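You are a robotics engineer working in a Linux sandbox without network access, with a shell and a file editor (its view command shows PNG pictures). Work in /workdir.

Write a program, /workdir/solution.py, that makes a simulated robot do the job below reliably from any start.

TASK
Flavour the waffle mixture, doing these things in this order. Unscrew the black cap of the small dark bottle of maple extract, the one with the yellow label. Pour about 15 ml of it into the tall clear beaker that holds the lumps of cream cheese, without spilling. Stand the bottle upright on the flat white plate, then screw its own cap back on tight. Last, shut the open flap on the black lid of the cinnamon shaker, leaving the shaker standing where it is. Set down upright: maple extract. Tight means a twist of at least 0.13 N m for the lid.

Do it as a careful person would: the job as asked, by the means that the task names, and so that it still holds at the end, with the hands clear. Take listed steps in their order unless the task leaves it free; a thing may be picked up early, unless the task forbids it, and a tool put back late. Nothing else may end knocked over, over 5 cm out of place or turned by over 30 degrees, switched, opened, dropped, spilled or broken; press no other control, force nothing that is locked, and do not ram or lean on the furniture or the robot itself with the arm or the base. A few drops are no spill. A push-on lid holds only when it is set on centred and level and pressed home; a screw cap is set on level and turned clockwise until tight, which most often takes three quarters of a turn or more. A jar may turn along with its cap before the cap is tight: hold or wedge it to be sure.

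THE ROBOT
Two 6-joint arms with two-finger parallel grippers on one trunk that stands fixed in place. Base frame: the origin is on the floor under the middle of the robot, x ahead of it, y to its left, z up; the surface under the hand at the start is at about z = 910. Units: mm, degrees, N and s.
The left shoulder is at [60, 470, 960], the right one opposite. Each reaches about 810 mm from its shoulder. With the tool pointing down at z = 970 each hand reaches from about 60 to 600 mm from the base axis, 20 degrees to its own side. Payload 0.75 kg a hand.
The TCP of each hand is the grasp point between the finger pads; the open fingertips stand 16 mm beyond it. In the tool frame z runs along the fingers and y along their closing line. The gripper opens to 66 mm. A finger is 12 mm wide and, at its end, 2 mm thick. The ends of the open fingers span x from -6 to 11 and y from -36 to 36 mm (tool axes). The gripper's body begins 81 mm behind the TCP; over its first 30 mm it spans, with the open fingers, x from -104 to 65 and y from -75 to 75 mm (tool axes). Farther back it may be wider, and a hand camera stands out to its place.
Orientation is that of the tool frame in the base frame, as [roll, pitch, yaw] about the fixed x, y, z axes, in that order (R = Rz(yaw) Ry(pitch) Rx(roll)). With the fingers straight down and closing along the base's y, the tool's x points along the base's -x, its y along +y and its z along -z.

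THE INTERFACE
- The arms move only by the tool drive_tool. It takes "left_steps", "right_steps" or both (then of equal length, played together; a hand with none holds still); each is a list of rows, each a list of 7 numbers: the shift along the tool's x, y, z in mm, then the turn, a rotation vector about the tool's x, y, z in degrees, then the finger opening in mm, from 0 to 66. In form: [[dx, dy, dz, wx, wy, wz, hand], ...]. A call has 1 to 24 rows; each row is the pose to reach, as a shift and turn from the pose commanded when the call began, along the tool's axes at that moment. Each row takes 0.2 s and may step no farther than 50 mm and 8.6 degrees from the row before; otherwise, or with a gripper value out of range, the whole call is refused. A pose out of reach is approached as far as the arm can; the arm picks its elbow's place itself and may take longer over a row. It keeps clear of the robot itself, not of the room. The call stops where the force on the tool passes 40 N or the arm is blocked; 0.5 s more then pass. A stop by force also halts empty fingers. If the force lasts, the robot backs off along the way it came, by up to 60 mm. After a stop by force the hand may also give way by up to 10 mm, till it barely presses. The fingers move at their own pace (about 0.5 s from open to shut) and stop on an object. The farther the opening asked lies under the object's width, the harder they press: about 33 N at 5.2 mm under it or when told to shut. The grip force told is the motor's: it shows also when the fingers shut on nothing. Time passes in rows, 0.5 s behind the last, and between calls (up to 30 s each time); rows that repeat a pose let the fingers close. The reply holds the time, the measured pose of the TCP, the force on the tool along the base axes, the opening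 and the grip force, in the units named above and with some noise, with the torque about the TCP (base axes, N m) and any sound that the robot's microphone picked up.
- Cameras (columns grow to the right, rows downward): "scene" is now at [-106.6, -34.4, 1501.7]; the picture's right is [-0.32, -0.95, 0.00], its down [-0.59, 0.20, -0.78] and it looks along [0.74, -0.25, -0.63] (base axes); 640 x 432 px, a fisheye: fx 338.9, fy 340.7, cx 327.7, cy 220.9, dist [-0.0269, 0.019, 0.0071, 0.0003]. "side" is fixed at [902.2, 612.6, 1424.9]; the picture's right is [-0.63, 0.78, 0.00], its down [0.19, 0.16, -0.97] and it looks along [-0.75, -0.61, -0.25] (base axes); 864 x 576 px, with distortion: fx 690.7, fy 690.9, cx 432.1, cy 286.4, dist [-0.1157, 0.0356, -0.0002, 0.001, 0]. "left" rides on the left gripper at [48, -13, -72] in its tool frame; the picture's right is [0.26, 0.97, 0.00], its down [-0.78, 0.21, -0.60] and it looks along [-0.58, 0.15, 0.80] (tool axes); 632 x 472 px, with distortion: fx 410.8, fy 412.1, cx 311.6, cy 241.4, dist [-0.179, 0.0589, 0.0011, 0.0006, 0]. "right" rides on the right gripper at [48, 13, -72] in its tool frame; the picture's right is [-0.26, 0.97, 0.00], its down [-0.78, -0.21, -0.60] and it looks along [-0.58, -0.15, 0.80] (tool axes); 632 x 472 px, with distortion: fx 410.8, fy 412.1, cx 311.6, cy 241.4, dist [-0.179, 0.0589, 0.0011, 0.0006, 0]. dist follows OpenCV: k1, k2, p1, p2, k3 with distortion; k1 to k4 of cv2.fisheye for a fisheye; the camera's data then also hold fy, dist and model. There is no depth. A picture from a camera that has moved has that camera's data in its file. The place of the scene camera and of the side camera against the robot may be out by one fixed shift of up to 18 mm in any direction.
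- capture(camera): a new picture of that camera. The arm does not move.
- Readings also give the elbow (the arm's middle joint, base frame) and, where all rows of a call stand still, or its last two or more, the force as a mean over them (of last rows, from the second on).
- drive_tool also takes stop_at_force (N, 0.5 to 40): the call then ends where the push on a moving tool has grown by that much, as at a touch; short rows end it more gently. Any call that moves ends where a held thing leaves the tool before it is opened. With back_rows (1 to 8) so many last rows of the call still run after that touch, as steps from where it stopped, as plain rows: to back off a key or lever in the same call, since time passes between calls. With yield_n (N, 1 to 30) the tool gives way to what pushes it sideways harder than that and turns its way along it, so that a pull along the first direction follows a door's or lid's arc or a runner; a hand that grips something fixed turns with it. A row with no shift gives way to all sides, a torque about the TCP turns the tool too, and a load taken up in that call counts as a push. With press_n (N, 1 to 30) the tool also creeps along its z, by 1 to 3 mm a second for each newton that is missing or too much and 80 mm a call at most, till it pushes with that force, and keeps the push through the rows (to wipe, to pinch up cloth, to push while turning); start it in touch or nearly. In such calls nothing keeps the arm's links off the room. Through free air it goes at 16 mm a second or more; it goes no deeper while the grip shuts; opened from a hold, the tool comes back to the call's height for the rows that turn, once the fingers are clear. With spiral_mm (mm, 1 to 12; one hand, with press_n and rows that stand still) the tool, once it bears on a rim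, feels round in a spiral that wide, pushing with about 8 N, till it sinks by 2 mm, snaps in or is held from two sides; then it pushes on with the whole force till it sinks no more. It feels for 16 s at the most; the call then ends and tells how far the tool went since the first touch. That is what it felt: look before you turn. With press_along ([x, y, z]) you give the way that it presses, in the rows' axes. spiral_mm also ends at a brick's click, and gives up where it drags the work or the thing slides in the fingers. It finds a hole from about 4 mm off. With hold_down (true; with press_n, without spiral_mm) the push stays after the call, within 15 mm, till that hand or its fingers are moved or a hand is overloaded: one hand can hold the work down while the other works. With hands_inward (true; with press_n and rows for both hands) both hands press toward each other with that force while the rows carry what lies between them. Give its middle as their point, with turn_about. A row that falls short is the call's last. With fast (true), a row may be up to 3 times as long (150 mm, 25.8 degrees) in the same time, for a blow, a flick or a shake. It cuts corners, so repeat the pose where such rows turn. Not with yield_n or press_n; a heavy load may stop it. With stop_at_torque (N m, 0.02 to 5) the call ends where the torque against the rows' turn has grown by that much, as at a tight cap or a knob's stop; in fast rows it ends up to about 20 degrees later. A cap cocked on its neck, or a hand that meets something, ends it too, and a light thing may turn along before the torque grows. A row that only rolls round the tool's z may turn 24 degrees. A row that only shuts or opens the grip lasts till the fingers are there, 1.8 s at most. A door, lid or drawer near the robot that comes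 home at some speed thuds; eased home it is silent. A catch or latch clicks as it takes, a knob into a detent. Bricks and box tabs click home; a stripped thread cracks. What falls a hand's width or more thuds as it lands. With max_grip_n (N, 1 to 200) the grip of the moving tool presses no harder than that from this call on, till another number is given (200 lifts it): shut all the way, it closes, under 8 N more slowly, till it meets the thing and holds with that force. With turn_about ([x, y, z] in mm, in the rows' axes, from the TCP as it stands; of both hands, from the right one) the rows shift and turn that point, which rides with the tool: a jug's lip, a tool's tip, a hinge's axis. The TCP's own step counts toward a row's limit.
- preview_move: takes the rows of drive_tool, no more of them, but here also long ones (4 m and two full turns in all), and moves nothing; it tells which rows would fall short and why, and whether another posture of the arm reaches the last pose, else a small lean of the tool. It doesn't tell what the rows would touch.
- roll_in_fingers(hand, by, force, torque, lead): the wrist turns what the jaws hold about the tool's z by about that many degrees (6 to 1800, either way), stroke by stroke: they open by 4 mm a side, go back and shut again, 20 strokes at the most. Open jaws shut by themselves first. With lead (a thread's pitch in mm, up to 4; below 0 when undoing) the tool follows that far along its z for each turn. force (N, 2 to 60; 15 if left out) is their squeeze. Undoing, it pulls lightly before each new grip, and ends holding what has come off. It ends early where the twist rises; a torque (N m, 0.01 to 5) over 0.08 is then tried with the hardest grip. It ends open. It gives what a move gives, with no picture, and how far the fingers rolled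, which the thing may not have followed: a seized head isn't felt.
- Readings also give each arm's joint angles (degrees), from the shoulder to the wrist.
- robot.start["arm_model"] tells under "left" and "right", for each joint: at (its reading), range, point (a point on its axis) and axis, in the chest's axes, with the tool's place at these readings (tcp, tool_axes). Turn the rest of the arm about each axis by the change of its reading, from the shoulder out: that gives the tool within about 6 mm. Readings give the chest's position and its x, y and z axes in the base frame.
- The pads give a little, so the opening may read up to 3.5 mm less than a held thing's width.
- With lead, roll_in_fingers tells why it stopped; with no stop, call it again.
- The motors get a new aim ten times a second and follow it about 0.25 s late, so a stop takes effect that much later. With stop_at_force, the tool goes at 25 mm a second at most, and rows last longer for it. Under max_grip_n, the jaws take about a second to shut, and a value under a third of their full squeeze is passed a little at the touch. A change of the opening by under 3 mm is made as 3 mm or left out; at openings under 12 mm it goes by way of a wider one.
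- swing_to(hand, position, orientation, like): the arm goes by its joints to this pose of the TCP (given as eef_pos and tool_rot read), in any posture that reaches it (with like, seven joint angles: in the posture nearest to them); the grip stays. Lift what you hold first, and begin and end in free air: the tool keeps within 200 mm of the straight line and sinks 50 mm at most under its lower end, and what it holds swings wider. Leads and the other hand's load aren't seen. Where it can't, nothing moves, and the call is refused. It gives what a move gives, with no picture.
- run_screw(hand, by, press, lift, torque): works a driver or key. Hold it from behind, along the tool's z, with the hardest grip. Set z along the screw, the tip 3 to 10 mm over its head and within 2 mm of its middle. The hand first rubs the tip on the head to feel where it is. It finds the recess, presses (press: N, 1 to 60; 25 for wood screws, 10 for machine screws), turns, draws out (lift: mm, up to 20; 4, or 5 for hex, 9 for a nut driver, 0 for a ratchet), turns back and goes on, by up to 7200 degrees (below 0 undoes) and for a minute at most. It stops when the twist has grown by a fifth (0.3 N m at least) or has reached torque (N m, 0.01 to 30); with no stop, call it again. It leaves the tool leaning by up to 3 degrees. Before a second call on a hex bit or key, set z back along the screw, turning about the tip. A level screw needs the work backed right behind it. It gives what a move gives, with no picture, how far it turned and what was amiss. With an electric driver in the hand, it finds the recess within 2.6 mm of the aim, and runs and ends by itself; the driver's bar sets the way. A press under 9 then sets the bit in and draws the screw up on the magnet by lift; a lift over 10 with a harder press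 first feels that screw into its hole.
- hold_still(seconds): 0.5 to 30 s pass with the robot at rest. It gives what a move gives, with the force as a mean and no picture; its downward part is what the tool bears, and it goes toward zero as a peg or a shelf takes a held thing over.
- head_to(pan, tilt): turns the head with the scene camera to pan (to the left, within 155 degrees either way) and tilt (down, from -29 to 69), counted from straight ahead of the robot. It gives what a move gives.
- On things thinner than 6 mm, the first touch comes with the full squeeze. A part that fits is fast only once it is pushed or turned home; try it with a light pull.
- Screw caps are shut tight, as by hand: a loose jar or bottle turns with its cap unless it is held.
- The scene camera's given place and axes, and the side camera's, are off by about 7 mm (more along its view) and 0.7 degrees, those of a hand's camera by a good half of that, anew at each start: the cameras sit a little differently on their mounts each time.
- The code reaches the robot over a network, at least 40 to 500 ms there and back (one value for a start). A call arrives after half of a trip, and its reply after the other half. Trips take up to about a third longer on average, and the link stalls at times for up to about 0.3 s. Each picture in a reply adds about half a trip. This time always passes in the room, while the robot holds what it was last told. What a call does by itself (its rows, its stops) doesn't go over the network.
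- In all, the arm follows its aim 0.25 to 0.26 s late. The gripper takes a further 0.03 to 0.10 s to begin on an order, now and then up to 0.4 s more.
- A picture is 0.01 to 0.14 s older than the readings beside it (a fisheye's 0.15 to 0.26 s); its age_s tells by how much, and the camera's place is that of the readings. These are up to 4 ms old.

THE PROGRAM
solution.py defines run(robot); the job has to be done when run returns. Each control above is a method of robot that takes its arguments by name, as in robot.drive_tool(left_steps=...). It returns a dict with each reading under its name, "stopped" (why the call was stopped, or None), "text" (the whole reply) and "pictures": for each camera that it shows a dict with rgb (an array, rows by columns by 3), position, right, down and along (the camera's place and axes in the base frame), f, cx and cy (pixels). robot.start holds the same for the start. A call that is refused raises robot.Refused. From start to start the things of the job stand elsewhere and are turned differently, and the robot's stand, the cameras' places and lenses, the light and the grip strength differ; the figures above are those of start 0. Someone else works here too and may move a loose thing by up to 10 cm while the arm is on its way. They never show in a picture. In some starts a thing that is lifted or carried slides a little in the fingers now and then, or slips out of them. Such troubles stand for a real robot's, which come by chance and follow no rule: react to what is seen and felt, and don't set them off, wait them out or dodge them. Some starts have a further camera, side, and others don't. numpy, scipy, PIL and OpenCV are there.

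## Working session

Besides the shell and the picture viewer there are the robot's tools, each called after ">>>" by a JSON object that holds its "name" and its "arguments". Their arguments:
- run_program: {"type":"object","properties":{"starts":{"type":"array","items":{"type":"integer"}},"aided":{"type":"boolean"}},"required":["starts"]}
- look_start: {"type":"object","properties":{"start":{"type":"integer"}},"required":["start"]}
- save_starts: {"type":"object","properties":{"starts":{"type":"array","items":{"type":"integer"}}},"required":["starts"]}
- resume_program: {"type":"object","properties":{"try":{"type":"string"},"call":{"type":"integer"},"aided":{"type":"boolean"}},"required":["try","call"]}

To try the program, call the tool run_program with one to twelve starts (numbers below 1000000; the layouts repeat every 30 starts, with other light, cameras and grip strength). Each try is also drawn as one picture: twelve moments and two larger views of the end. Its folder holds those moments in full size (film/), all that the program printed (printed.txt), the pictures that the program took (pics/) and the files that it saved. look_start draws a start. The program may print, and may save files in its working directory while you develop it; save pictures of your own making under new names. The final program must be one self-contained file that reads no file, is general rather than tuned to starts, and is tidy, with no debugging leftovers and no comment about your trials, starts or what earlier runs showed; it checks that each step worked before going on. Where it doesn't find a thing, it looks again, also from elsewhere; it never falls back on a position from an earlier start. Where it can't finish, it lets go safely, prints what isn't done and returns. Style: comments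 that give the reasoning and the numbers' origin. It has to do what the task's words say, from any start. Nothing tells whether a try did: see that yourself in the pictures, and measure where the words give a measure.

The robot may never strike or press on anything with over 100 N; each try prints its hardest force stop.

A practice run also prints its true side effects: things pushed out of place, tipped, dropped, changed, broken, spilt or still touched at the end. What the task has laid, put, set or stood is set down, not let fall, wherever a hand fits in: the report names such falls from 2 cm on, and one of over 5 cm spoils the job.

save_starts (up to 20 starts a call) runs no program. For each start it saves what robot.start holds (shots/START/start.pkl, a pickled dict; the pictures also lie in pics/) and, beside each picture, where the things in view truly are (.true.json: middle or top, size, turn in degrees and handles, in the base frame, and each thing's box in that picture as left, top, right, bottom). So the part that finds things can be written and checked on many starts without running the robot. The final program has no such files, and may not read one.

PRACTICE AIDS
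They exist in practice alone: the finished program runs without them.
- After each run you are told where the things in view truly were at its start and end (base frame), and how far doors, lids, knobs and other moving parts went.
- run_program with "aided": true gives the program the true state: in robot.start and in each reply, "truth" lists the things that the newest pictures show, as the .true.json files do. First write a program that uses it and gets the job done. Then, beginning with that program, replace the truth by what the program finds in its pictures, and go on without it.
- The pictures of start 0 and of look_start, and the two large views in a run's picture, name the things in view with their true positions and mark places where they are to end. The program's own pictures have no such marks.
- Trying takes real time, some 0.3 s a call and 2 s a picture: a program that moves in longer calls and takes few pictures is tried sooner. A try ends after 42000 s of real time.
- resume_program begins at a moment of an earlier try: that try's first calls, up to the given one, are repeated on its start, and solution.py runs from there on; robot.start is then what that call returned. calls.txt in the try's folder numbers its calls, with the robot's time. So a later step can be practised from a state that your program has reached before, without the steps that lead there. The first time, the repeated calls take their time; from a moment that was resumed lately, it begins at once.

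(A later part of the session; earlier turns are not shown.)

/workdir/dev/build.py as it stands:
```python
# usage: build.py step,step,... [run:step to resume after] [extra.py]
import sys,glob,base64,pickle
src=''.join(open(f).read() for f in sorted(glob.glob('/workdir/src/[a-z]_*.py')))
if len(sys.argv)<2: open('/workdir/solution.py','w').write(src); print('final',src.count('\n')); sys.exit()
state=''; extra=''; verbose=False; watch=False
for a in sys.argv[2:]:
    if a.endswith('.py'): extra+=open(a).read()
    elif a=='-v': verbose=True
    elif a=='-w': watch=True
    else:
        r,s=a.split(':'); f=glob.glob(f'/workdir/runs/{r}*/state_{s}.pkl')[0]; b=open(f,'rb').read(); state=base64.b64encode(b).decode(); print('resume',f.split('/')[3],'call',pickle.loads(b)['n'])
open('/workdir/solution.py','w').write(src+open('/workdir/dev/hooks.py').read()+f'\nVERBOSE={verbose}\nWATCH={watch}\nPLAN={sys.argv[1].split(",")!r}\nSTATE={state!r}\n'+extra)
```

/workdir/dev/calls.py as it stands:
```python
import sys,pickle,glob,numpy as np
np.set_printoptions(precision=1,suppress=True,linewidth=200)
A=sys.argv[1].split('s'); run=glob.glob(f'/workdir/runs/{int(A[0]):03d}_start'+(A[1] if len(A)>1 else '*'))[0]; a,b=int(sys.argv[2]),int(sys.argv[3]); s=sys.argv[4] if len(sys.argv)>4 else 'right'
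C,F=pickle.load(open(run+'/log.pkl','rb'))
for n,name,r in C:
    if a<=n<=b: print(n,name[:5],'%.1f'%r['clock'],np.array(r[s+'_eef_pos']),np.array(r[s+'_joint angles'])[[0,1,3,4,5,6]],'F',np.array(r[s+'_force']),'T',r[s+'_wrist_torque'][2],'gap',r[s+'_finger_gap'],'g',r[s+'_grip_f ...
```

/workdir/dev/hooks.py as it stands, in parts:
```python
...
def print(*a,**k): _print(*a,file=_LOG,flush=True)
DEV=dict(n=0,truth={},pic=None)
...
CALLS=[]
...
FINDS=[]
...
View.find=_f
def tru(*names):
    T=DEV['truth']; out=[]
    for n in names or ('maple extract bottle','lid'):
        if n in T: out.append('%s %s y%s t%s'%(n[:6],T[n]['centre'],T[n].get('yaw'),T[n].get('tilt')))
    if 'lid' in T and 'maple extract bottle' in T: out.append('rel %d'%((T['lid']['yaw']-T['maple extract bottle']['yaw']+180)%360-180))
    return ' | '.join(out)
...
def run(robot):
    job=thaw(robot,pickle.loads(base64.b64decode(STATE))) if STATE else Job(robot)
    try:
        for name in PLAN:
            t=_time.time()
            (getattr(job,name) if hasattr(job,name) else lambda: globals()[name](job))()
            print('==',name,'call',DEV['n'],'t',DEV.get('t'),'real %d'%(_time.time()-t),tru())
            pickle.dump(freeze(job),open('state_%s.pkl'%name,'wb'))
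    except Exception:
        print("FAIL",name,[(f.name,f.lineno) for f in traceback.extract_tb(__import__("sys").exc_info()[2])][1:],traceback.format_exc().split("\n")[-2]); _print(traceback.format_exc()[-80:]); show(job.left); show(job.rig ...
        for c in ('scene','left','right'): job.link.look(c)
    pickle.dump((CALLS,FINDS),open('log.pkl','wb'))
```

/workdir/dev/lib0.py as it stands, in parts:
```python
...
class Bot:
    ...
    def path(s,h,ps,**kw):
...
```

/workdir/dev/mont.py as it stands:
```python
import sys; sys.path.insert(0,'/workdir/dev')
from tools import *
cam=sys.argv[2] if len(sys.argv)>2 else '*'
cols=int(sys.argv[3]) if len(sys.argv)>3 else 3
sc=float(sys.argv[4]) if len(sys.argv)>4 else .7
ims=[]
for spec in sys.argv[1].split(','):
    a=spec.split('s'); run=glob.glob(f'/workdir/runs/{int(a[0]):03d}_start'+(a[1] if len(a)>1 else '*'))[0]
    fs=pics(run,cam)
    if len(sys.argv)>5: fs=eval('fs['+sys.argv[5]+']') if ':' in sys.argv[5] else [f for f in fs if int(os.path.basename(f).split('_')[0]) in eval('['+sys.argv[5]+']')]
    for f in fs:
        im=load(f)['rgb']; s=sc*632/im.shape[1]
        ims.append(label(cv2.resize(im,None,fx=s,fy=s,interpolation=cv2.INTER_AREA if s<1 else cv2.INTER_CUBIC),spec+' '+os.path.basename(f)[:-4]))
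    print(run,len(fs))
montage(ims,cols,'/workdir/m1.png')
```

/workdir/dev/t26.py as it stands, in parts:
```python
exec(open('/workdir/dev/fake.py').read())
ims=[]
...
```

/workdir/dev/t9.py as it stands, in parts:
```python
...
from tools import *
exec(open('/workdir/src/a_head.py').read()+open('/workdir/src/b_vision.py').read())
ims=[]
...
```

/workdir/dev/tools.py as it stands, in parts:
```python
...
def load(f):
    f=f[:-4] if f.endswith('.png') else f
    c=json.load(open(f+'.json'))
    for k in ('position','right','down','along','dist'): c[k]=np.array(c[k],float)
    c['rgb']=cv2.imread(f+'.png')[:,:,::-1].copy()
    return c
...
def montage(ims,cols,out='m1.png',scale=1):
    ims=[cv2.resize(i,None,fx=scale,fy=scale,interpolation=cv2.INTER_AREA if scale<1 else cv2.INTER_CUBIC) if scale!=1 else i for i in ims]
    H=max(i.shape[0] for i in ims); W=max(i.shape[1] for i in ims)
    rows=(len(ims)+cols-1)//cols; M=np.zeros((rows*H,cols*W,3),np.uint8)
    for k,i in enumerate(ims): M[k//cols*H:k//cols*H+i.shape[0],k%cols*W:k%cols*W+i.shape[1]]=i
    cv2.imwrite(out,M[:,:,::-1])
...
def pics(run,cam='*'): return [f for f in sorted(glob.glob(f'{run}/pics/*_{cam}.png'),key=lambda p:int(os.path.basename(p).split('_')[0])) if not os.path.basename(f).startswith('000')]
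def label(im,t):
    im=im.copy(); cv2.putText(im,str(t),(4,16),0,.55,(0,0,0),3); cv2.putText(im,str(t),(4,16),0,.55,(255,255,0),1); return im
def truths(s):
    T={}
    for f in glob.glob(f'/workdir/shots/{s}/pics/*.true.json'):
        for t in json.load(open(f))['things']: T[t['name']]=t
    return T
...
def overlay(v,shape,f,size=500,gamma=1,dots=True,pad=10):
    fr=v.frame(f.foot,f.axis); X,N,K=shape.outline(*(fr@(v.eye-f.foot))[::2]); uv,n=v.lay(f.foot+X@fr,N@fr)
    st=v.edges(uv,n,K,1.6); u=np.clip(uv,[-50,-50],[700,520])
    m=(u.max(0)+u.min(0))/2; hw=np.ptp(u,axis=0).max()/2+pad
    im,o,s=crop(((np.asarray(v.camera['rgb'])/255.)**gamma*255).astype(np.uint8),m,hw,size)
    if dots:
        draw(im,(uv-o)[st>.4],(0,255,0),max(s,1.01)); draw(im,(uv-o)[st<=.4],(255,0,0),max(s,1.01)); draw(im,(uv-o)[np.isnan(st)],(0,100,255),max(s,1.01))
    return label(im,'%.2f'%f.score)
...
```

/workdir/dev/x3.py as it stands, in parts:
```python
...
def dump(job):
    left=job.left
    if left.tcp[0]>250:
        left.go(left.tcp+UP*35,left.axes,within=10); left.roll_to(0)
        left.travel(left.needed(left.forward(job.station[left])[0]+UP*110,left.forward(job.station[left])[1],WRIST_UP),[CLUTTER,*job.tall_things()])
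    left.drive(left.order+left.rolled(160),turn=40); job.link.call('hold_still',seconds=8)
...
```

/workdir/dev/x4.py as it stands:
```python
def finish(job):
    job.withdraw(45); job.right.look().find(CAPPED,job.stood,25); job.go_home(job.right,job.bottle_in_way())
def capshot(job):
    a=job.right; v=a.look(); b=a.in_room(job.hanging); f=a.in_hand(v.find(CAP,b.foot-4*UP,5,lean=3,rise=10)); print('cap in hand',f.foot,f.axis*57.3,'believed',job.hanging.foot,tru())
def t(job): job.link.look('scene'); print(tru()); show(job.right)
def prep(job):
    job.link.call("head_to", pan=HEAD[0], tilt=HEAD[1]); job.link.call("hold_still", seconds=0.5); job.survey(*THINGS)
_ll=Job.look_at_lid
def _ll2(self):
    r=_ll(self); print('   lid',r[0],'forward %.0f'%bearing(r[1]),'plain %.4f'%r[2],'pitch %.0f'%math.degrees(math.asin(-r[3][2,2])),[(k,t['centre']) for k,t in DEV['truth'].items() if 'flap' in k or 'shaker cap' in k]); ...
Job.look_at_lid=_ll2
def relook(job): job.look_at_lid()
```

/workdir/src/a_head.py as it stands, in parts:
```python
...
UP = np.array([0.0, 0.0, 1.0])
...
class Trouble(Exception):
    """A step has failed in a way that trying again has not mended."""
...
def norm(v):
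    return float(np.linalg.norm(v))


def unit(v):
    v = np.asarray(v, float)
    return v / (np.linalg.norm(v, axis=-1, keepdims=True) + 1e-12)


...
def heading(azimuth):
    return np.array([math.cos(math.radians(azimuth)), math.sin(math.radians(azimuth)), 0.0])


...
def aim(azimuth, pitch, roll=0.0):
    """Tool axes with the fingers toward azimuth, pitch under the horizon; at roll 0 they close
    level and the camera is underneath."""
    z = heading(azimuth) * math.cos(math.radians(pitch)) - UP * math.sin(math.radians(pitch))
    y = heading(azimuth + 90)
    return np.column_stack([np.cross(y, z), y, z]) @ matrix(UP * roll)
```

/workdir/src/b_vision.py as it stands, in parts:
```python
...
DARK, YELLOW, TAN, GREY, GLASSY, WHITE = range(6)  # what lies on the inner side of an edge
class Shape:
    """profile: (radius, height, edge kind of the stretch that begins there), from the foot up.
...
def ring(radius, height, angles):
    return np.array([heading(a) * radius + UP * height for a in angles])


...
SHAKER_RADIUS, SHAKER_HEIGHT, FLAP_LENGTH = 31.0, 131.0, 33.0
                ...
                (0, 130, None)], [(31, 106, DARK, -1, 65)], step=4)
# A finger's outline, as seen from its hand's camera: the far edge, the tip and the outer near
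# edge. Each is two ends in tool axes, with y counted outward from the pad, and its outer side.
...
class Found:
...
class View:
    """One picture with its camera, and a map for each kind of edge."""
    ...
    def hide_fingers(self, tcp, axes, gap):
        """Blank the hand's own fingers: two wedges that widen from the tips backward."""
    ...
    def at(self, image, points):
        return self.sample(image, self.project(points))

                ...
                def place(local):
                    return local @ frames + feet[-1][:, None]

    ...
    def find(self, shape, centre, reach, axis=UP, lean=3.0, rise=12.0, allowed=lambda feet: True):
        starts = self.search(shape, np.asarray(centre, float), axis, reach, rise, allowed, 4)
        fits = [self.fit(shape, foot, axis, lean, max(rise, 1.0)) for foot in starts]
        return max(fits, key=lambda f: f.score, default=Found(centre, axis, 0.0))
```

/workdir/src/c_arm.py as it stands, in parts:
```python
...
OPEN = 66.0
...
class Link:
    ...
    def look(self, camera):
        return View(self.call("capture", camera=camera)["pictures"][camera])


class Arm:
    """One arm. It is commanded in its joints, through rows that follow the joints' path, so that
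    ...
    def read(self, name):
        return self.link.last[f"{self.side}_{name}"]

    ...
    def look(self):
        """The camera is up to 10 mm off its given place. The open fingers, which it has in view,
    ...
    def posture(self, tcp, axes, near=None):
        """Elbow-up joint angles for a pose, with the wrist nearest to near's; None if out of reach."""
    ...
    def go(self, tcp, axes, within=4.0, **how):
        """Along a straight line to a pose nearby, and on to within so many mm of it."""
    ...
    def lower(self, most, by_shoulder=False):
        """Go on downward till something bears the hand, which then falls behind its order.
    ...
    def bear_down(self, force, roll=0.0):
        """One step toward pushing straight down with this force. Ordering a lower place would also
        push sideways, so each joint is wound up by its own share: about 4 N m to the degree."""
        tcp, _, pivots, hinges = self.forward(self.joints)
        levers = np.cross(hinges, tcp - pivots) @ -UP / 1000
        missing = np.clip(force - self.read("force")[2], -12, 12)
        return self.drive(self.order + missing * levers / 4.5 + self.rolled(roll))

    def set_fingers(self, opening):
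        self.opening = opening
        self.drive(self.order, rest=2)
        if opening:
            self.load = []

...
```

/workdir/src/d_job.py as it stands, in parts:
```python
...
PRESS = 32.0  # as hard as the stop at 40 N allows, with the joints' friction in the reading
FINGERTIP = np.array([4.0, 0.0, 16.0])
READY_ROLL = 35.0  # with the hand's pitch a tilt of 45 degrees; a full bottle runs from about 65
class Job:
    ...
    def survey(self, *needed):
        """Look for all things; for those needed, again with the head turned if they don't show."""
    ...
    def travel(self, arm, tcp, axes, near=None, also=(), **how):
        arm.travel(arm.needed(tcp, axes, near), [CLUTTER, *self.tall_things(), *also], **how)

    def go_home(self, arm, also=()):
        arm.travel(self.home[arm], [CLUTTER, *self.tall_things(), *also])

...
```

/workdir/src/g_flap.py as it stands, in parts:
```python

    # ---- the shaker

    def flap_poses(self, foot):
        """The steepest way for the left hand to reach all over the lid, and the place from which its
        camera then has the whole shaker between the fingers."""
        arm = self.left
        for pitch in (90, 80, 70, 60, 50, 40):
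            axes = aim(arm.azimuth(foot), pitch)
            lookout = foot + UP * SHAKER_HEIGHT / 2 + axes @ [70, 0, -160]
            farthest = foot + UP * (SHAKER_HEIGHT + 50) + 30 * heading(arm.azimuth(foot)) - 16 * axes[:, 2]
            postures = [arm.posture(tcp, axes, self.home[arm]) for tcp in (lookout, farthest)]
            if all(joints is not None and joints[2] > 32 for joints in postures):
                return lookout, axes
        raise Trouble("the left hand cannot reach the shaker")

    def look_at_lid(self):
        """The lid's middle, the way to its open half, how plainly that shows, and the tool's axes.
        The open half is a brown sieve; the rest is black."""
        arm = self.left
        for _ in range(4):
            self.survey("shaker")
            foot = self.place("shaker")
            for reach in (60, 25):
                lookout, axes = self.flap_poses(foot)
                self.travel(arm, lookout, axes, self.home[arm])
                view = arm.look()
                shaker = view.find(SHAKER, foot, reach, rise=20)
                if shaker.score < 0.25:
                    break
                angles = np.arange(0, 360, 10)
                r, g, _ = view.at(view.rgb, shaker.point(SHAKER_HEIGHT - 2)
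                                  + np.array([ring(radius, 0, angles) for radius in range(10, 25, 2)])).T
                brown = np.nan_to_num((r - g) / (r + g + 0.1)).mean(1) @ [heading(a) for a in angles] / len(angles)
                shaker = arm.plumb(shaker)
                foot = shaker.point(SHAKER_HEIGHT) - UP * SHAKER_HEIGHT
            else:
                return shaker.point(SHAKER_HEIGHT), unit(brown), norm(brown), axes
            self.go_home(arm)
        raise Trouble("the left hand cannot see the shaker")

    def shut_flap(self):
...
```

View /workdir/m1.png

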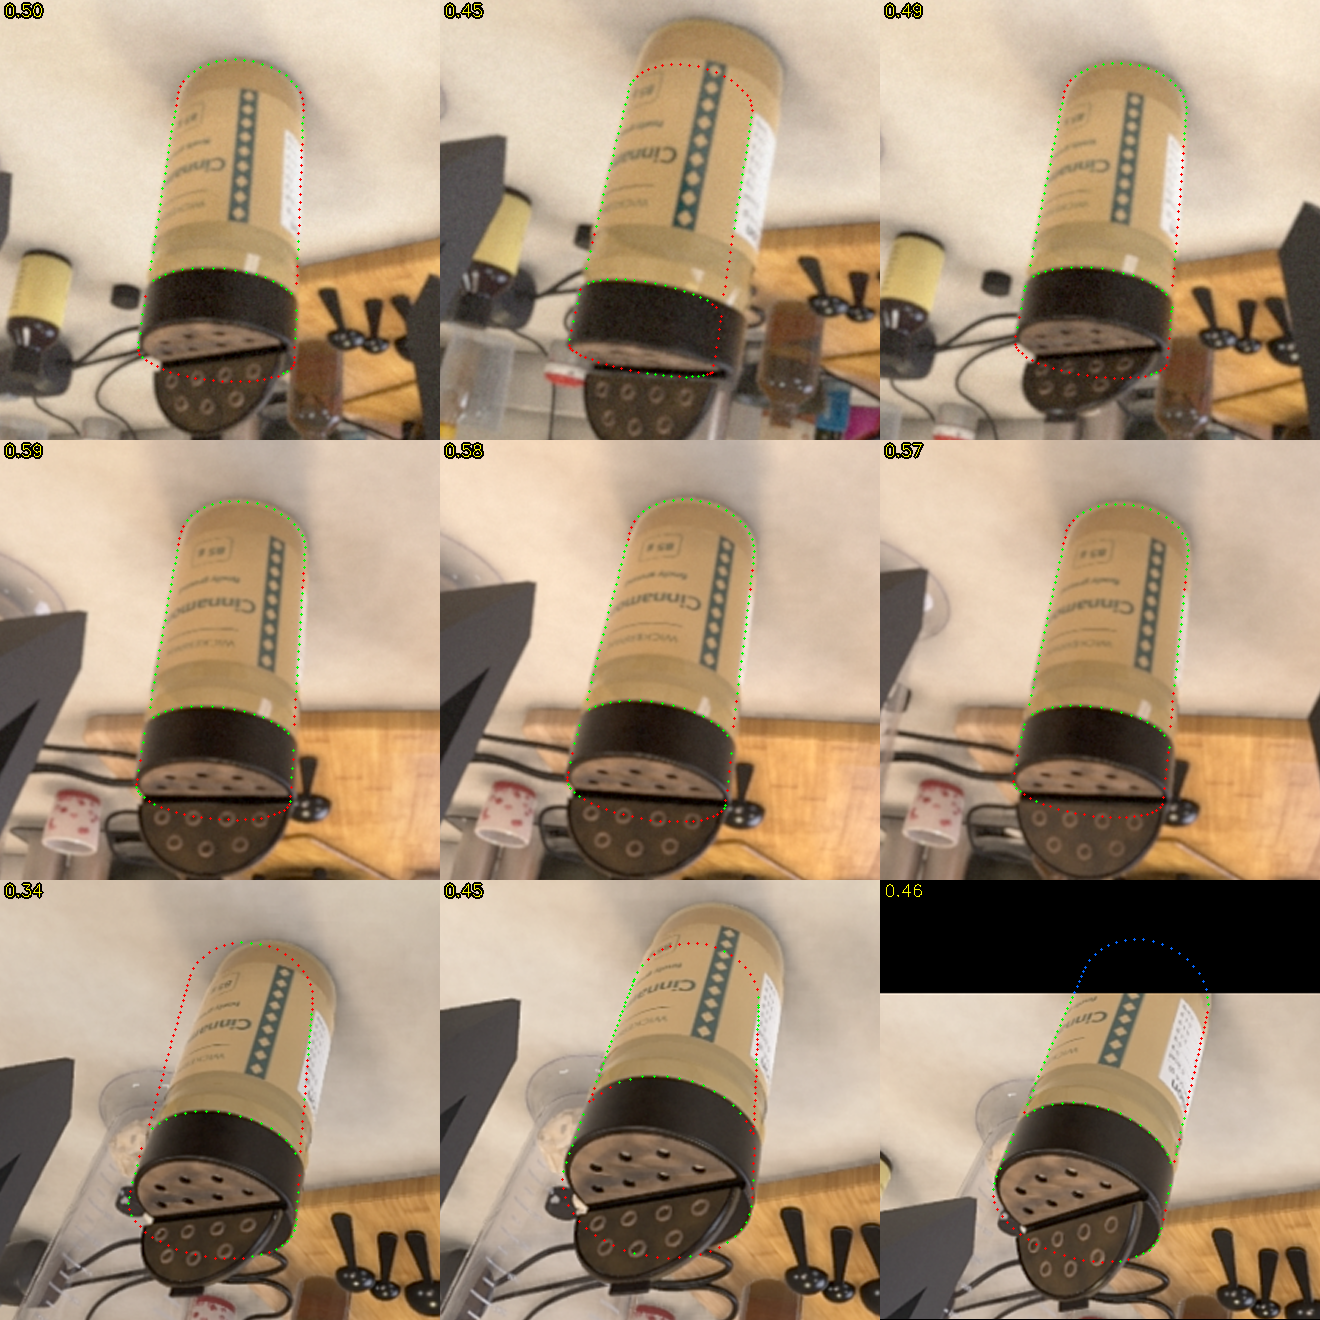

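```bash
cd /workdir; python3 - <<'E'
import sys; sys.path.insert(0,'dev')
from tools import *
for n,t in truths(0).items():
    if 'cinn' in n: print(t)
s=open('src/b_vision.py').read()
s=s.replace("# A finger's outline","LID = Shape([(0, -24, DARK), (31, -24, DARK), (31, 0, DARK), (0, 0, None)])  # from its top down\n# A finger's outline")
open('src/b_vision.py','w').write(s)
open('src/g_flap.py','w').write('''
    # ---- the shaker

    def look_at_lid(self):
        """The lid's middle, the way to its open half, and the tool's axes. Pitched, and rolled to
        have its camera on top, the hand looks straight down and reaches farthest."""
        arm = self.left
        for _ in range(4):
            self.survey("shaker")
            lid = self.place("shaker") + UP * SHAKER_HEIGHT
            azimuth = arm.azimuth(lid)
            axes = next((axes for axes in (aim(azimuth, pitch, -165) for pitch in (55, 45))
                         if arm.posture(lid + 90 * UP + 50 * heading(azimuth), axes) is not None), aim(azimuth, 35, -165))
            for height, reach in ((90, 60), (55, 15)):
                self.travel(arm, lid + height * UP - axes @ FINGERTIP, axes, self.home[arm])
                view = arm.look()
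                found = view.find(LID, lid, reach, lean=2, rise=reach / 3 + 5)
                lid = found.foot
                if found.score < 0.3:
                    break
            else:
                # The open half is a brown sieve; the rest is black.
                angles = np.arange(0, 360, 10)
                r, g, _ = view.at(view.rgb, lid + np.array([ring(radius, -2, angles) for radius in range(10, 25, 2)])).T
                brown = np.nan_to_num(r - g).mean(1) @ [heading(angle) for angle in angles]
                return lid, unit(brown), axes
            self.go_home(arm)
        raise Trouble("the left hand cannot see the shaker")

    def shut_flap(self):
        """The flap is hinged across the lid's middle. The shut fingers come down behind it, fold it
        over and press near its edge, which is still over the shaker's foot, till it clicks."""
        arm = self.left
        for edge in (22, 25, 19):
            lid, forward, axes = self.look_at_lid()
            arm.set_fingers(0)
            for ahead, height in ((-25, 50), (-25, 24), (edge, 22)):
                arm.go(lid + ahead * forward + UP * height - axes @ FINGERTIP, axes, within=2.5, speed=50)
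            self.link.heard.clear()
            arm.lower(32)
            for force in (10, 18, 26, 32, 32):
                if "click" in self.link.heard or not arm.bear_down(force):
                    break
            arm.go(lid + edge * forward + UP * 60 - axes @ FINGERTIP, axes, within=10, speed=60)
            arm.set_fingers(OPEN)
            if "click" in self.link.heard:
                return self.go_home(arm)
        raise Trouble("the flap does not click shut")
''')
s=open('src/d_job.py').read()
s=s.replace("FINGERTIP = np.array([4.0, 0.0, 16.0])","FINGERTIP = np.array([1.0, 0.0, 16.0])")
open('src/d_job.py','w').write(s)
s=open('dev/x4.py').read()
s=s.replace("""'plain %.4f'%r[2],'pitch %.0f'%math.degrees(math.asin(-r[3][2,2]))""","""'pitch %.0f'%math.degrees(math.asin(-r[2][2,2]))""")
open('dev/x4.py','w').write(s)
s=open('dev/hooks.py').read()
s=s.replace("def tru(*names):","""_al=Arm.look
def _al2(self):
    v=_al(self); LOOKS.append(dict(n=DEV['n'],side=self.side,pos=np.array(v.camera['position']),eye=v.eye,vaxes=v.axes,tcp=self.tcp,axes=self.axes,gap=self.gap,truth=dict(DEV['truth']))); return v
LOOKS=[]
Arm.look=_al2
def tru(*names):""")
s=s.replace("    pickle.dump((CALLS,FINDS),open('log.pkl','wb'))","    pickle.dump((CALLS,FINDS),open('log.pkl','wb')); pickle.dump(LOOKS,open('looks.pkl','wb'))")
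open('dev/hooks.py','w').write(s)
open('dev/fake.py','a').write('''
def looks(spec,side=None):
    """(record, View, finds) of each hand look of a run, as the program had it"""
    a=spec.split('s'); run=_g.glob(f'/workdir/runs/{int(a[0]):03d}_start'+(a[1] if len(a)>1 else '*'))[0]
    C,F=pickle.load(open(run+'/log.pkl','rb')); L=pickle.load(open(run+'/looks.pkl','rb'))
    for sd in [side] if side else ['right','left']:
        fs=pics(run,sd); k=0
        for l in [l for l in L if l['side']==sd]:
            while norm(np.array(json.load(open(fs[k][:-4]+'.json'))['position'])-l['pos'])>.11: k+=1
            v=View(load(fs[k])); k+=1; v.eye,v.axes=l['eye'],l['vaxes']; v.hide_fingers(l['tcp'],l['axes'],l['gap'])
            yield l,v,[f for f in F if f[0][0]==l['n']]
''')
E
cat > dev/ov.py <<'E'
# ov.py spec,spec side SHAPE|- cols size [n range]
exec(open('/workdir/dev/fake.py').read())
ims=[]
for spec in sys.argv[1].split(','):
  for l,v,fs in looks(spec,sys.argv[2]):
    if len(sys.argv)>6 and not eval(sys.argv[6].replace('n',str(l['n']))): continue
    for f in fs:
        if sys.argv[3] in ('-',f[1]): ims.append(label(overlay(v,globals()[f[1]],Found(f[3],f[4],f[5]),int(sys.argv[5]),gamma=.7,pad=30),'          %s %d'%(spec,l['n'])))
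montage(ims,int(sys.argv[4]),'/workdir/m1.png'); print(len(ims))
E
python3 dev/build.py prep,shut_flap dev/x4.py
```

```text
{'name': 'cinnamon shaker flap', 'centre': [379.0, 180.0, 1055.0], 'handles': [[378.0, 180.0, 1074.0]], 'moves': 'turns', 'axis': [0.0, 1.0, 0.0], 'pivot': [380.0, 180.0, 1041.0], 'now': 88.0, 'shut_open': [0.0, 110.0]}
{'name': 'cinnamon shaker cap', 'centre': [380.0, 180.0, 1029.0], 'size': [62.0, 62.0, 24.0], 'yaw': -90.0, 'tilt': 0, 'foot_top_z': [1016.0, 1041.0]}
{'name': 'cinnamon shaker', 'centre': [380.0, 180.0, 972.0], 'size': [63.0, 61.0, 124.0], 'yaw': -90.0, 'tilt': 0, 'foot_top_z': [910.0, 1034.0], 'box': [-17, 39, -6, 83]}
```

>>> {"name": "run_program", "arguments": {"starts": [1,16,9], "aided": true}}

```text
start 1: the program ran to its end; ended at 39 s after 25 calls; force stops 0; side effects: none; picture: runs/032_start1/film.png
truly, at the start (base frame, mm): maple extract bottle middle [551.0, -137.0, 955.0], turned 64.0 degrees; mixing beaker middle [419.0, -100.0, 1005.0], turned 9.0 degrees; side plate middle [445.0, -391.0, 920.0], turned 161.0 degrees; cinnamon shaker flap middle [479.0, 80.0, 1055.0], turned to 88.0 degrees (shut 0.0, open 110.0); tongs middle [614.0, -531.0, 925.0], turned -90.0 degrees; cream cheese slice middle [421.0, -115.0, 971.0]; blender button middle [675.0, -332.0, 969.0], slid to -0.0 (shut 0.0, open 3.0); stick blender middle [675.0, -441.0, 940.0], turned -90.0 degrees; cream cheese lump middle [415.0, -101.0, 939.0]; lid middle [551.0, -137.0, 995.0], turned 64.0 degrees
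truly, at the end (base frame, mm): maple extract bottle middle [551.0, -137.0, 955.0], turned 64.0 degrees; mixing beaker middle [419.0, -100.0, 1005.0], turned 9.0 degrees; side plate middle [445.0, -391.0, 920.0], turned 161.0 degrees; cinnamon shaker flap middle [466.0, 80.0, 1041.0], turned to -0.0 degrees (shut 0.0, open 110.0); tongs middle [614.0, -531.0, 925.0], turned -90.0 degrees; cream cheese slice middle [421.0, -115.0, 971.0]; blender button middle [675.0, -332.0, 969.0], slid to -0.0 (shut 0.0, open 3.0); stick blender middle [675.0, -441.0, 940.0], turned -90.0 degrees; cream cheese lump middle [415.0, -101.0, 939.0]; lid middle [551.0, -137.0, 995.0], turned 64.0 degrees
truly, parts that move: cinnamon shaker flap turns from 0 (shut) to 110 (open) degrees: 88 at the start, -0 to 88 on the way, -0 at the end; blender button slides from 0 (shut) to 3 (open) mm: -0 at the start, -0 to -0 on the way, -0 at the end; cutlery drawer slides from 0 (shut) to 360 (open) mm: 0 at the start, 0 to 0 on the way, 0 at the end

start 16: the program ran to its end; ended at 38 s after 24 calls; force stops 0; side effects: none; picture: runs/032_start16/film.png
truly, at the start (base frame, mm): maple extract bottle middle [457.0, -51.0, 955.0], turned -75.0 degrees; mixing beaker middle [410.0, 200.0, 1005.0], turned 118.0 degrees; side plate middle [402.0, -225.0, 920.0], turned 35.0 degrees; cinnamon shaker flap middle [429.0, 330.0, 1055.0], turned to 88.0 degrees (shut 0.0, open 110.0); cinnamon shaker cap middle [430.0, 330.0, 1029.0], turned -90.0 degrees; cinnamon shaker middle [430.0, 330.0, 972.0], turned -90.0 degrees; cream cheese slice middle [423.0, 207.0, 971.0]; cream cheese lump middle [412.0, 197.0, 939.0]; cereal bowl middle [614.0, 527.0, 962.0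], turned -90.0 degrees; blender beater disc middle [625.0, -367.0, 940.0], turned to -0.0 degrees (shut 0.0, open 360.0); tongs middle [564.0, -281.0, 925.0], turned -90.0 degrees
truly, at the end (base frame, mm): maple extract bottle middle [457.0, -51.0, 955.0], turned -75.0 degrees; mixing beaker middle [410.0, 200.0, 1005.0], turned 118.0 degrees; side plate middle [402.0, -225.0, 920.0], turned 35.0 degrees; cinnamon shaker flap middle [416.0, 330.0, 1041.0], turned to -0.0 degrees (shut 0.0, open 110.0); cinnamon shaker cap middle [430.0, 330.0, 1029.0], turned -90.0 degrees; cinnamon shaker middle [430.0, 330.0, 972.0], turned -90.0 degrees; cream cheese slice middle [423.0, 207.0, 971.0]; cream cheese lump middle [412.0, 197.0, 939.0]; cereal bowl middle [614.0, 527.0, 962.0], turned -90.0 degrees; blender beater disc middle [625.0, -367.0, 940.0], turned to -0.0 degrees (shut 0.0, open 360.0); tongs middle [564.0, -281.0, 925.0], turned -90.0 degrees
truly, parts that move: cinnamon shaker flap turns from 0 (shut) to 110 (open) degrees: 88 at the start, -0 to 90.7 on the way, -0 at the end; blender beater disc turns from 0 (shut) to 360 (open) degrees: -0 at the start, -0 to -0 on the way, -0 at the end; cutlery drawer slides from 0 (shut) to 360 (open) mm: 0 at the start, 0 to 0 on the way, 0 at the end

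start 9: the program ran to its end; ended at 48 s after 26 calls; force stops 0; side effects: none; picture: runs/032_start9/film.png
truly, at the start (base frame, mm): maple extract bottle middle [475.0, -138.0, 955.0], turned 114.0 degrees; mixing beaker middle [500.0, 18.0, 1005.0], turned 178.0 degrees; side plate middle [376.0, -448.0, 920.0], turned 40.0 degrees; cinnamon shaker flap middle [429.0, 130.0, 1055.0], turned to 88.0 degrees (shut 0.0, open 110.0); tongs middle [564.0, -481.0, 925.0], turned -90.0 degrees; cinnamon shaker cap middle [430.0, 130.0, 1029.0], turned -90.0 degrees; cereal bowl middle [614.0, 327.0, 962.0], turned -90.0 degrees; lid middle [475.0, -138.0, 995.0], turned 114.0 degrees; cinnamon shaker middle [430.0, 130.0, 972.0], turned -90.0 degrees; stick blender middle [625.0, -391.0, 940.0], turned -90.0 degrees; blender button middle [625.0, -282.0, 969.0], slid to -0.0 (shut 0.0, open 3.0)
truly, at the end (base frame, mm): maple extract bottle middle [475.0, -138.0, 955.0], turned 114.0 degrees; mixing beaker middle [500.0, 18.0, 1005.0], turned 178.0 degrees; side plate middle [376.0, -448.0, 920.0], turned 40.0 degrees; cinnamon shaker flap middle [416.0, 130.0, 1041.0], turned to -0.0 degrees (shut 0.0, open 110.0); tongs middle [564.0, -481.0, 925.0], turned -90.0 degrees; cinnamon shaker cap middle [430.0, 130.0, 1029.0], turned -90.0 degrees; cereal bowl middle [614.0, 327.0, 962.0], turned -90.0 degrees; lid middle [475.0, -138.0, 995.0], turned 114.0 degrees; cinnamon shaker middle [430.0, 130.0, 972.0], turned -90.0 degrees; stick blender middle [625.0, -391.0, 940.0], turned -90.0 degrees; blender button middle [625.0, -282.0, 969.0], slid to -0.0 (shut 0.0, open 3.0)
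truly, parts that move: cinnamon shaker flap turns from 0 (shut) to 110 (open) degrees: 88 at the start, -0 to 88 on the way, -0 at the end; blender button slides from 0 (shut) to 3 (open) mm: -0 at the start, -0 to -0 on the way, -0 at the end; cutlery drawer slides from 0 (shut) to 360 (open) mm: 0 at the start, 0 to 0 on the way, 0 at the end
```

```bash
cd /workdir; for s in 1 16 9; do echo S$s; grep -v "fingers" runs/032_start$s/log.txt | cut -c1-130; done; python3 dev/ov.py 32s1,32s16,32s9 left - 6 290
```

```text
S1
== prep call 3 t 2.8 real 5 maple  [551.0, -137.0, 955.0] y64.0 t0 | lid [551.0, -137.0, 995.0] y64.0 t0 | rel 0
   find (6, 'left') LID 0.92 [ 477.5   84.8 1031.7] d [16.  12.4 -9.3] lean [-0.3  0.1]
   find (8, 'left') LID 0.96 [ 480.3   84.4 1033.4] d [ 2.7 -0.4  1.6] lean [-0.1 -0.1]
   lid [ 480.3   84.4 1033.4] forward -178 pitch 55 [('cinnamon shaker flap', [479.0, 80.0, 1055.0]), ('cinnamon shaker cap', [480
   lower 20 True [ 451.8   92.5 1067.7] by [ -2.6   1.  -12.2] 
   bear 21 10 F [-0.4, 1.3, 4.2] T -0.01 [ 448.    94.1 1054.9] q6 165 lean [ 24.  -23.1] 
    > 22 heard: click
   bear 22 18 F [9.2, -10.4, 23.9] T 0.02 [ 446.9   93.5 1051.9] q6 165 lean [ 23.6 -23.1] 
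== shut_flap call 25 t 38.9 real 43 maple  [551.0, -137.0, 955.0] y64.0 t0 | lid [551.0, -137.0, 995.0] y64.0 t0 | rel 0
S16
== prep call 3 t 2.6 real 5 maple  [457.0, -51.0, 955.0] y-75.0 t0
   find (6, 'left') LID 0.94 [ 428.7  322.  1041.3] d [25.9 -9.2  0.3] lean [-0.9  0.8]
   find (8, 'left') LID 0.98 [ 428.9  323.8 1040.4] d [ 0.2  1.7 -0.9] lean [-0.3 -0. ]
   lid [ 428.9  323.8 1040.4] forward -176 pitch 55 [('cinnamon shaker flap', [429.0, 330.0, 1055.0]), ('cinnamon shaker cap', [43
   lower 19 True [ 397.   326.5 1073.2] by [ -1.4   0.2 -11.9] 
   bear 20 10 F [8.2, -5.6, 13.6] T 0.01 [ 394.7  326.5 1060.3] q6 167 lean [ 30.6 -12.5] 
    > 21 heard: click
   bear 21 18 F [8.8, -4.9, 17.5] T -0.01 [ 393.5  327.4 1058.4] q6 167 lean [ 30.3 -12.2] 
== shut_flap call 24 t 37.9 real 43 maple  [457.0, -51.0, 955.0] y-75.0 t0 | lid [457.0, -51.0, 995.0] y-75.0 t0 | rel 0
S9
== prep call 3 t 2.8 real 6 maple  [475.0, -138.0, 955.0] y114.0 t0 | lid [475.0, -138.0, 995.0] y114.0 t0 | rel 0
   find (6, 'left') LID 0.99 [ 438.   144.8 1026.2] d [  3.   -0.8 -14.8] lean [-0.2  0. ]
   find (8, 'left') LID 0.99 [ 436.2  138.5 1027.2] d [-1.8 -6.4  1.1] lean [-0.4 -0.2]
   lid [ 436.2  138.5 1027.2] forward -178 pitch 55 [('cinnamon shaker flap', [429.0, 130.0, 1055.0]), ('cinnamon shaker cap', [43
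   lower 21 True [ 408.7  145.  1059.6] by [ -1.9   0.7 -10.4] 
   bear 22 10 F [4.3, -3.3, 10.2] T -0.02 [ 406.   145.5 1048.5] q6 169 lean [ 25.1 -21.7] 
    > 23 heard: click
   bear 23 18 F [8.2, -6.7, 20.6] T -0.01 [ 405.2  146.8 1046.4] q6 169 lean [ 25.  -21.7] 
== shut_flap call 26 t 47.5 real 50 maple  [475.0, -138.0, 955.0] y114.0 t0 | lid [475.0, -138.0, 995.0] y114.0 t0 | rel 0
6
```

View /workdir/m1.png

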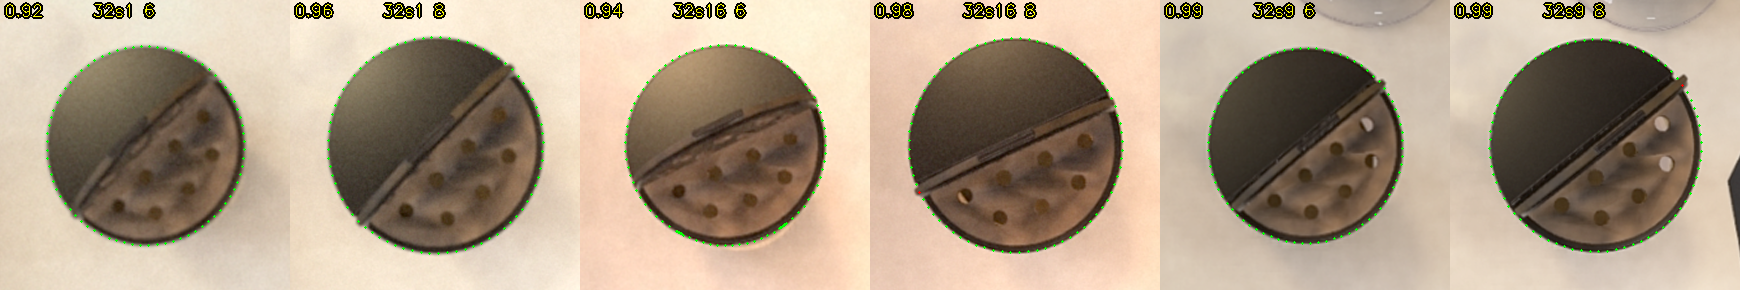

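```bash
cd /workdir; sed -i 's/for edge in (22, 25, 19)/for edge in (19, 22, 16)/' src/g_flap.py; python3 dev/calls.py 28 78 84;  python3 dev/calls.py 28 108 142; python3 dev/calls.py 28 108 121 left; python3 dev/mont.py 28 '*' 4 0.7 | tail -1; ls runs/028_start0/pics | grep png | tr '\n' ' '
```

```text
78 drive 136.7 [ 123.4  -35.4 1076.6] [ 83.5  16.4  65.   -4.1  98.4 165.4] F [ 0.6 -5.2 -1.2] T 0.06 gap 21.6 g 33.1
79 drive 138.2 [ 124.8  -35.1 1076.9] [ 83.5  16.4  64.9  -4.3  98.3 165.2] F [ 0.3 -6.2  0. ] T 0.15 gap 21.6 g 33.2
81 drive 145.1 [ 126.2  -35.8 1081. ] [ 83.3  16.6  63.8  -4.5  99.4 -67.1] F [  0.2 -13.9  -3.7] T -0.02 gap 21.6 g 33.1
82 drive 147.8 [ 125.5  -34.8 1081.4] [  83.3   16.6   63.8   -4.3   99.2 -164.3] F [ 0.8  9.  10.3] T -0.05 gap 21.6 g 32.9
83 drive 149.3 [ 124.7  -33.7 1104.5] [  83.4   17.9   57.3   -4.3  104.1 -164.7] F [ -1.4 -20.8 -13.2] T -0.03 gap 21.6 g 33.6
108 drive 184.7 [ 301.6 -478.1 1160.2] [  0.7 -20.5  91.5  -3.3 107.    0.1] F [ 2.2  1.5 -7.6] T -0.03 gap 66.0 g 0.1
110 drive 188.5 [ 300.9 -478.4 1161.7] [  0.5 -20.5  91.2  -3.1 107.3   0. ] F [ 2.3  0.4 -3.7] T -0.01 gap 66.0 g 0.0
111 drive 189.4 [ 300.9 -478.4 1161.9] [  0.5 -20.5  91.2  -3.1 107.3   0. ] F [ 3.5 -0.2 -4.5] T 0.03 gap 66.0 g 0.1
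112 drive 190.3 [ 300.9 -478.4 1162.1] [  0.5 -20.5  91.2  -3.1 107.3   0. ] F [ 2.6 -0.9 -2.4] T 0.03 gap 66.0 g 0.0
113 drive 195.9 [ 241.4 -118.2 1167.8] [  64.8   12.2   52.9   -4.6  114.3 -127.2] F [ -8.  -18.6 -17.7] T 0.03 gap 66.0 g 0.0
114 drive 198.0 [ 124.3  -37.5 1148.1] [  83.4   22.3   41.5   -4.5  116.4 -164.7] F [ -2.3 -25.4 -18.9] T 0.02 gap 66.0 g 0.2
115 drive 199.9 [ 129.2  -36.4 1075.8] [  83.1   17.3   63.9   -4.8   99.8 -164.4] F [ 1.8 23.9 10.5] T -0.02 gap 66.0 g 0.0
116 drive 200.9 [ 126.   -35.3 1077.9] [  83.4   16.6   64.4   -4.5   98.9 -164.4] F [ 3.5 21.3  8. ] T -0.02 gap 66.0 g 0.1
117 drive 201.8 [ 124.5  -37.7 1084. ] [  83.4   16.1   63.9   -4.2   99.7 -164.4] F [-0.1 -0.5 -9.2] T 0.05 gap 66.0 g 0.1
118 drive 203.5 [ 125.8  -38.4 1085.6] [  83.4   16.    63.8   -4.6   99.9 -164.3] F [ 0.5 -1.3 -3.1] T 0.01 gap 17.2 g 33.2
119 drive 205.0 [ 124.9  -38.4 1086.2] [  83.4   16.    63.7   -4.4   99.9 -164.3] F [ 0.4  1.3 -1.2] T -0.02 gap 17.2 g 33.5
120 drive 207.4 [ 124.8  -38.4 1087.1] [  83.4   15.9   63.6   -4.4   99.9 -164.3] F [ 0.5  2.3 -5.1] T 0.0 gap 17.2 g 32.9
121 swing 211.8 [ 124.3  -38.3 1088.7] [  83.5   15.8   63.5   -4.4   99.9 -164.3] F [ 0.8  4.2 -3. ] T -0.02 gap 17.2 g 32.9
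122 drive 214.9 [ 124.   -38.  1089.3] [  83.5   15.8   63.5   -4.4   99.9 -164.3] F [1.2 8.7 0.6] T 0.0 gap 17.2 g 33.0
123 drive 221.2 [ 310.5 -172.  1105.4] [ 51.7   5.4  74.6  -3.4  98.3 -19.8] F [11.7 15.5  9.3] T -0.02 gap 16.4 g 32.8
124 drive 222.8 [ 357.5 -221.8 1102.4] [41.5  4.8 76.  -3.3 97.3  0.1] F [12.1 12.5  5.7] T -0.04 gap 16.4 g 32.7
127 drive 228.7 [ 348.1 -228.8 1036.7] [41.7  2.2 91.8 -3.3 84.5 -0.2] F [13.8 11.5  4.8] T 0.03 gap 16.4 g 32.9
129 drive 230.0 [ 348.2 -228.7 1034.9] [41.7  2.1 92.4 -3.3 83.9 -0.2] F [12.5 10.5  4.6] T -0.01 gap 16.4 g 33.0
130 drive 231.0 [ 347.2 -229.  1031.1] [41.8  2.1 93.1 -3.3 83.2  0. ] F [13.5 11.   4. ] T 0.0 gap 16.4 g 32.8
131 drive 231.9 [ 347.4 -228.9 1029.4] [41.8  2.1 93.5 -3.3 82.8  0. ] F [13.  11.1  3.9] T 0.0 gap 16.4 g 32.7
132 drive 232.8 [ 347.3 -228.9 1027.9] [41.8  2.1 93.8 -3.4 82.4  0. ] F [11.3 10.4  4.7] T 0.0 gap 16.4 g 33.1
133 drive 233.7 [ 347.6 -228.6 1025.3] [41.8  2.  94.3 -3.4 81.7  0. ] F [9.7 9.9 4.6] T 0.0 gap 16.4 g 33.5
134 drive 234.6 [ 346.8 -229.3 1020.7] [41.8  2.  95.2 -3.4 81.   0. ] F [11.  10.1  4.6] T -0.05 gap 16.4 g 32.5
135 drive 235.5 [ 346.4 -229.8 1018.2] [41.8  2.  95.7 -3.4 80.5  0. ] F [10.1 10.7  4.6] T -0.03 gap 16.4 g 33.0
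136 drive 236.4 [ 346.4 -229.6 1015.8] [41.8  2.  96.2 -3.4 79.9  0. ] F [12.8 10.6  7.5] T -0.01 gap 16.4 g 33.6
137 drive 237.4 [ 346.6 -229.4 1015.7] [41.8  2.  96.2 -3.4 79.8  0. ] F [10.9  9.6  9.3] T -0.01 gap 16.4 g 33.0
138 drive 238.4 [ 346.7 -229.3 1015.7] [41.8  1.6 96.6 -3.4 79.2  0. ] F [10.5  9.4 12.4] T 0.0 gap 16.4 g 32.7
139 drive 239.3 [ 345.5 -230.7 1016.1] [41.8  1.6 96.6 -3.4 79.7  0. ] F [-2.2 -2.9 -6.3] T 0.01 gap 16.4 g 33.2
141 drive 241.1 [ 345.1 -231.  1016.5] [41.8  1.6 96.5 -3.4 79.9  0. ] F [-3.5 -3.3 -5.7] T 0.01 gap 30.4 g 0.1
142 drive 242.8 [ 344.3 -232.1 1065.2] [41.7  0.6 88.4 -3.3 88.8 -0.5] F [-0.2  1.5 -9.1] T 0.02 gap 30.4 g 0.1
108 drive 184.7 [ 116.7  -42.7 1123.2] [ 82.9  -1.1 120.   -3.7 -30.8   0.1] F [ -1.9  -0.5 -10.5] T 0.09 gap 38.0 g 32.3
110 drive 188.5 [ 119.6  -43.5 1020.6] [ 82.1  14.5 127.3  -4.  -57.8  -1.8] F [ 0.9 -2.3  6.6] T -0.06 gap 38.0 g 32.4
111 drive 189.4 [ 121.1  -45.4 1014.6] [ 82.3  14.8 126.9  -2.9 -56.   -2.6] F [-0.8 12.4  1.3] T -0.09 gap 38.0 g 32.3
112 drive 190.3 [ 119.9  -46.  1017.8] [ 82.4  15.1 126.8  -3.1 -57.5  -2.4] F [-2.5 11.2  4.7] T 0.1 gap 38.0 g 31.8
113 drive 195.9 [ 119.8  -46.7 1018.7] [ 82.3  15.2 126.6  -3.3 -57.6  -2.3] F [-1.7  4.7  2.9] T 0.09 gap 38.0 g 32.2
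114 drive 198.0 [ 119.8  -46.8 1018.8] [ 82.3  15.2 126.5  -3.3 -57.6  -2.3] F [-1.1  5.9  2.6] T 0.08 gap 38.0 g 32.5
115 drive 199.9 [ 119.9  -47.  1018.9] [ 82.3  15.2 126.5  -3.3 -57.6  -2.3] F [-1.4  4.   2.5] T 0.07 gap 38.0 g 32.4
116 drive 200.9 [ 119.9  -47.  1019. ] [ 82.3  15.2 126.5  -3.3 -57.6  -2.3] F [-1.   4.1  2.6] T 0.05 gap 38.0 g 32.2
117 drive 201.8 [ 119.9  -47.1 1019. ] [ 82.3  15.2 126.5  -3.3 -57.6  -2.3] F [-1.4  2.9  3.1] T 0.04 gap 38.0 g 32.4
118 drive 203.5 [ 119.1  -47.5 1019.2] [ 82.6  15.2 126.4  -2.9 -57.6  -1.5] F [-0.3  6.1  0.7] T -0.12 gap 37.6 g 31.6
119 drive 205.0 [ 118.8  -47.7 1019.4] [ 82.5  15.2 126.4  -3.1 -57.6  -1.9] F [-3.   5.9  1.7] T 0.1 gap 65.6 g 0.0
120 drive 207.4 [ 108.8   51.1 1013.9] [ 81.7   4.1 147.5  -3.7 -68.2  -1.9] F [ -0.3 -11.6  -7.7] T 0.11 gap 65.6 g 0.1
121 swing 211.8 [  95.8  227.5 1148.1] [ 81.8 -17.9  91.7  -0.2 108.3  -0.4] F [ 1.1 -2.  -9.3] T 0.01 gap 65.6 g 0.0
/workdir/runs/028_start0 43
000_left.png 000_right.png 000_scene.png 000_side.png 003_scene.png 004_scene.png 007_scene.png 008_right.png 011_scene.png 012_right.png 018_right.png 024_right.png 029_right.png 036_scene.png 039_scene.png 056_scene.png 061_scene.png 063_scene.png 064_right.png 067_scene.png 068_right.png 071_right.png 073_right.png 084_left.png 086_left.png 091_left.png 098_right.png 103_left.png 108_scene.png 110_scene.png 124_scene.png 130_left.png 150_scene.png 151_right.png 153_scene.png 165_scene.png 170_right.png 174_right.png 182_right.png 185_right.png 188_right.png 190_right.png 203_scene.png 213_scene.png 215_scene.png 216_left.png 217_right.png 
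```

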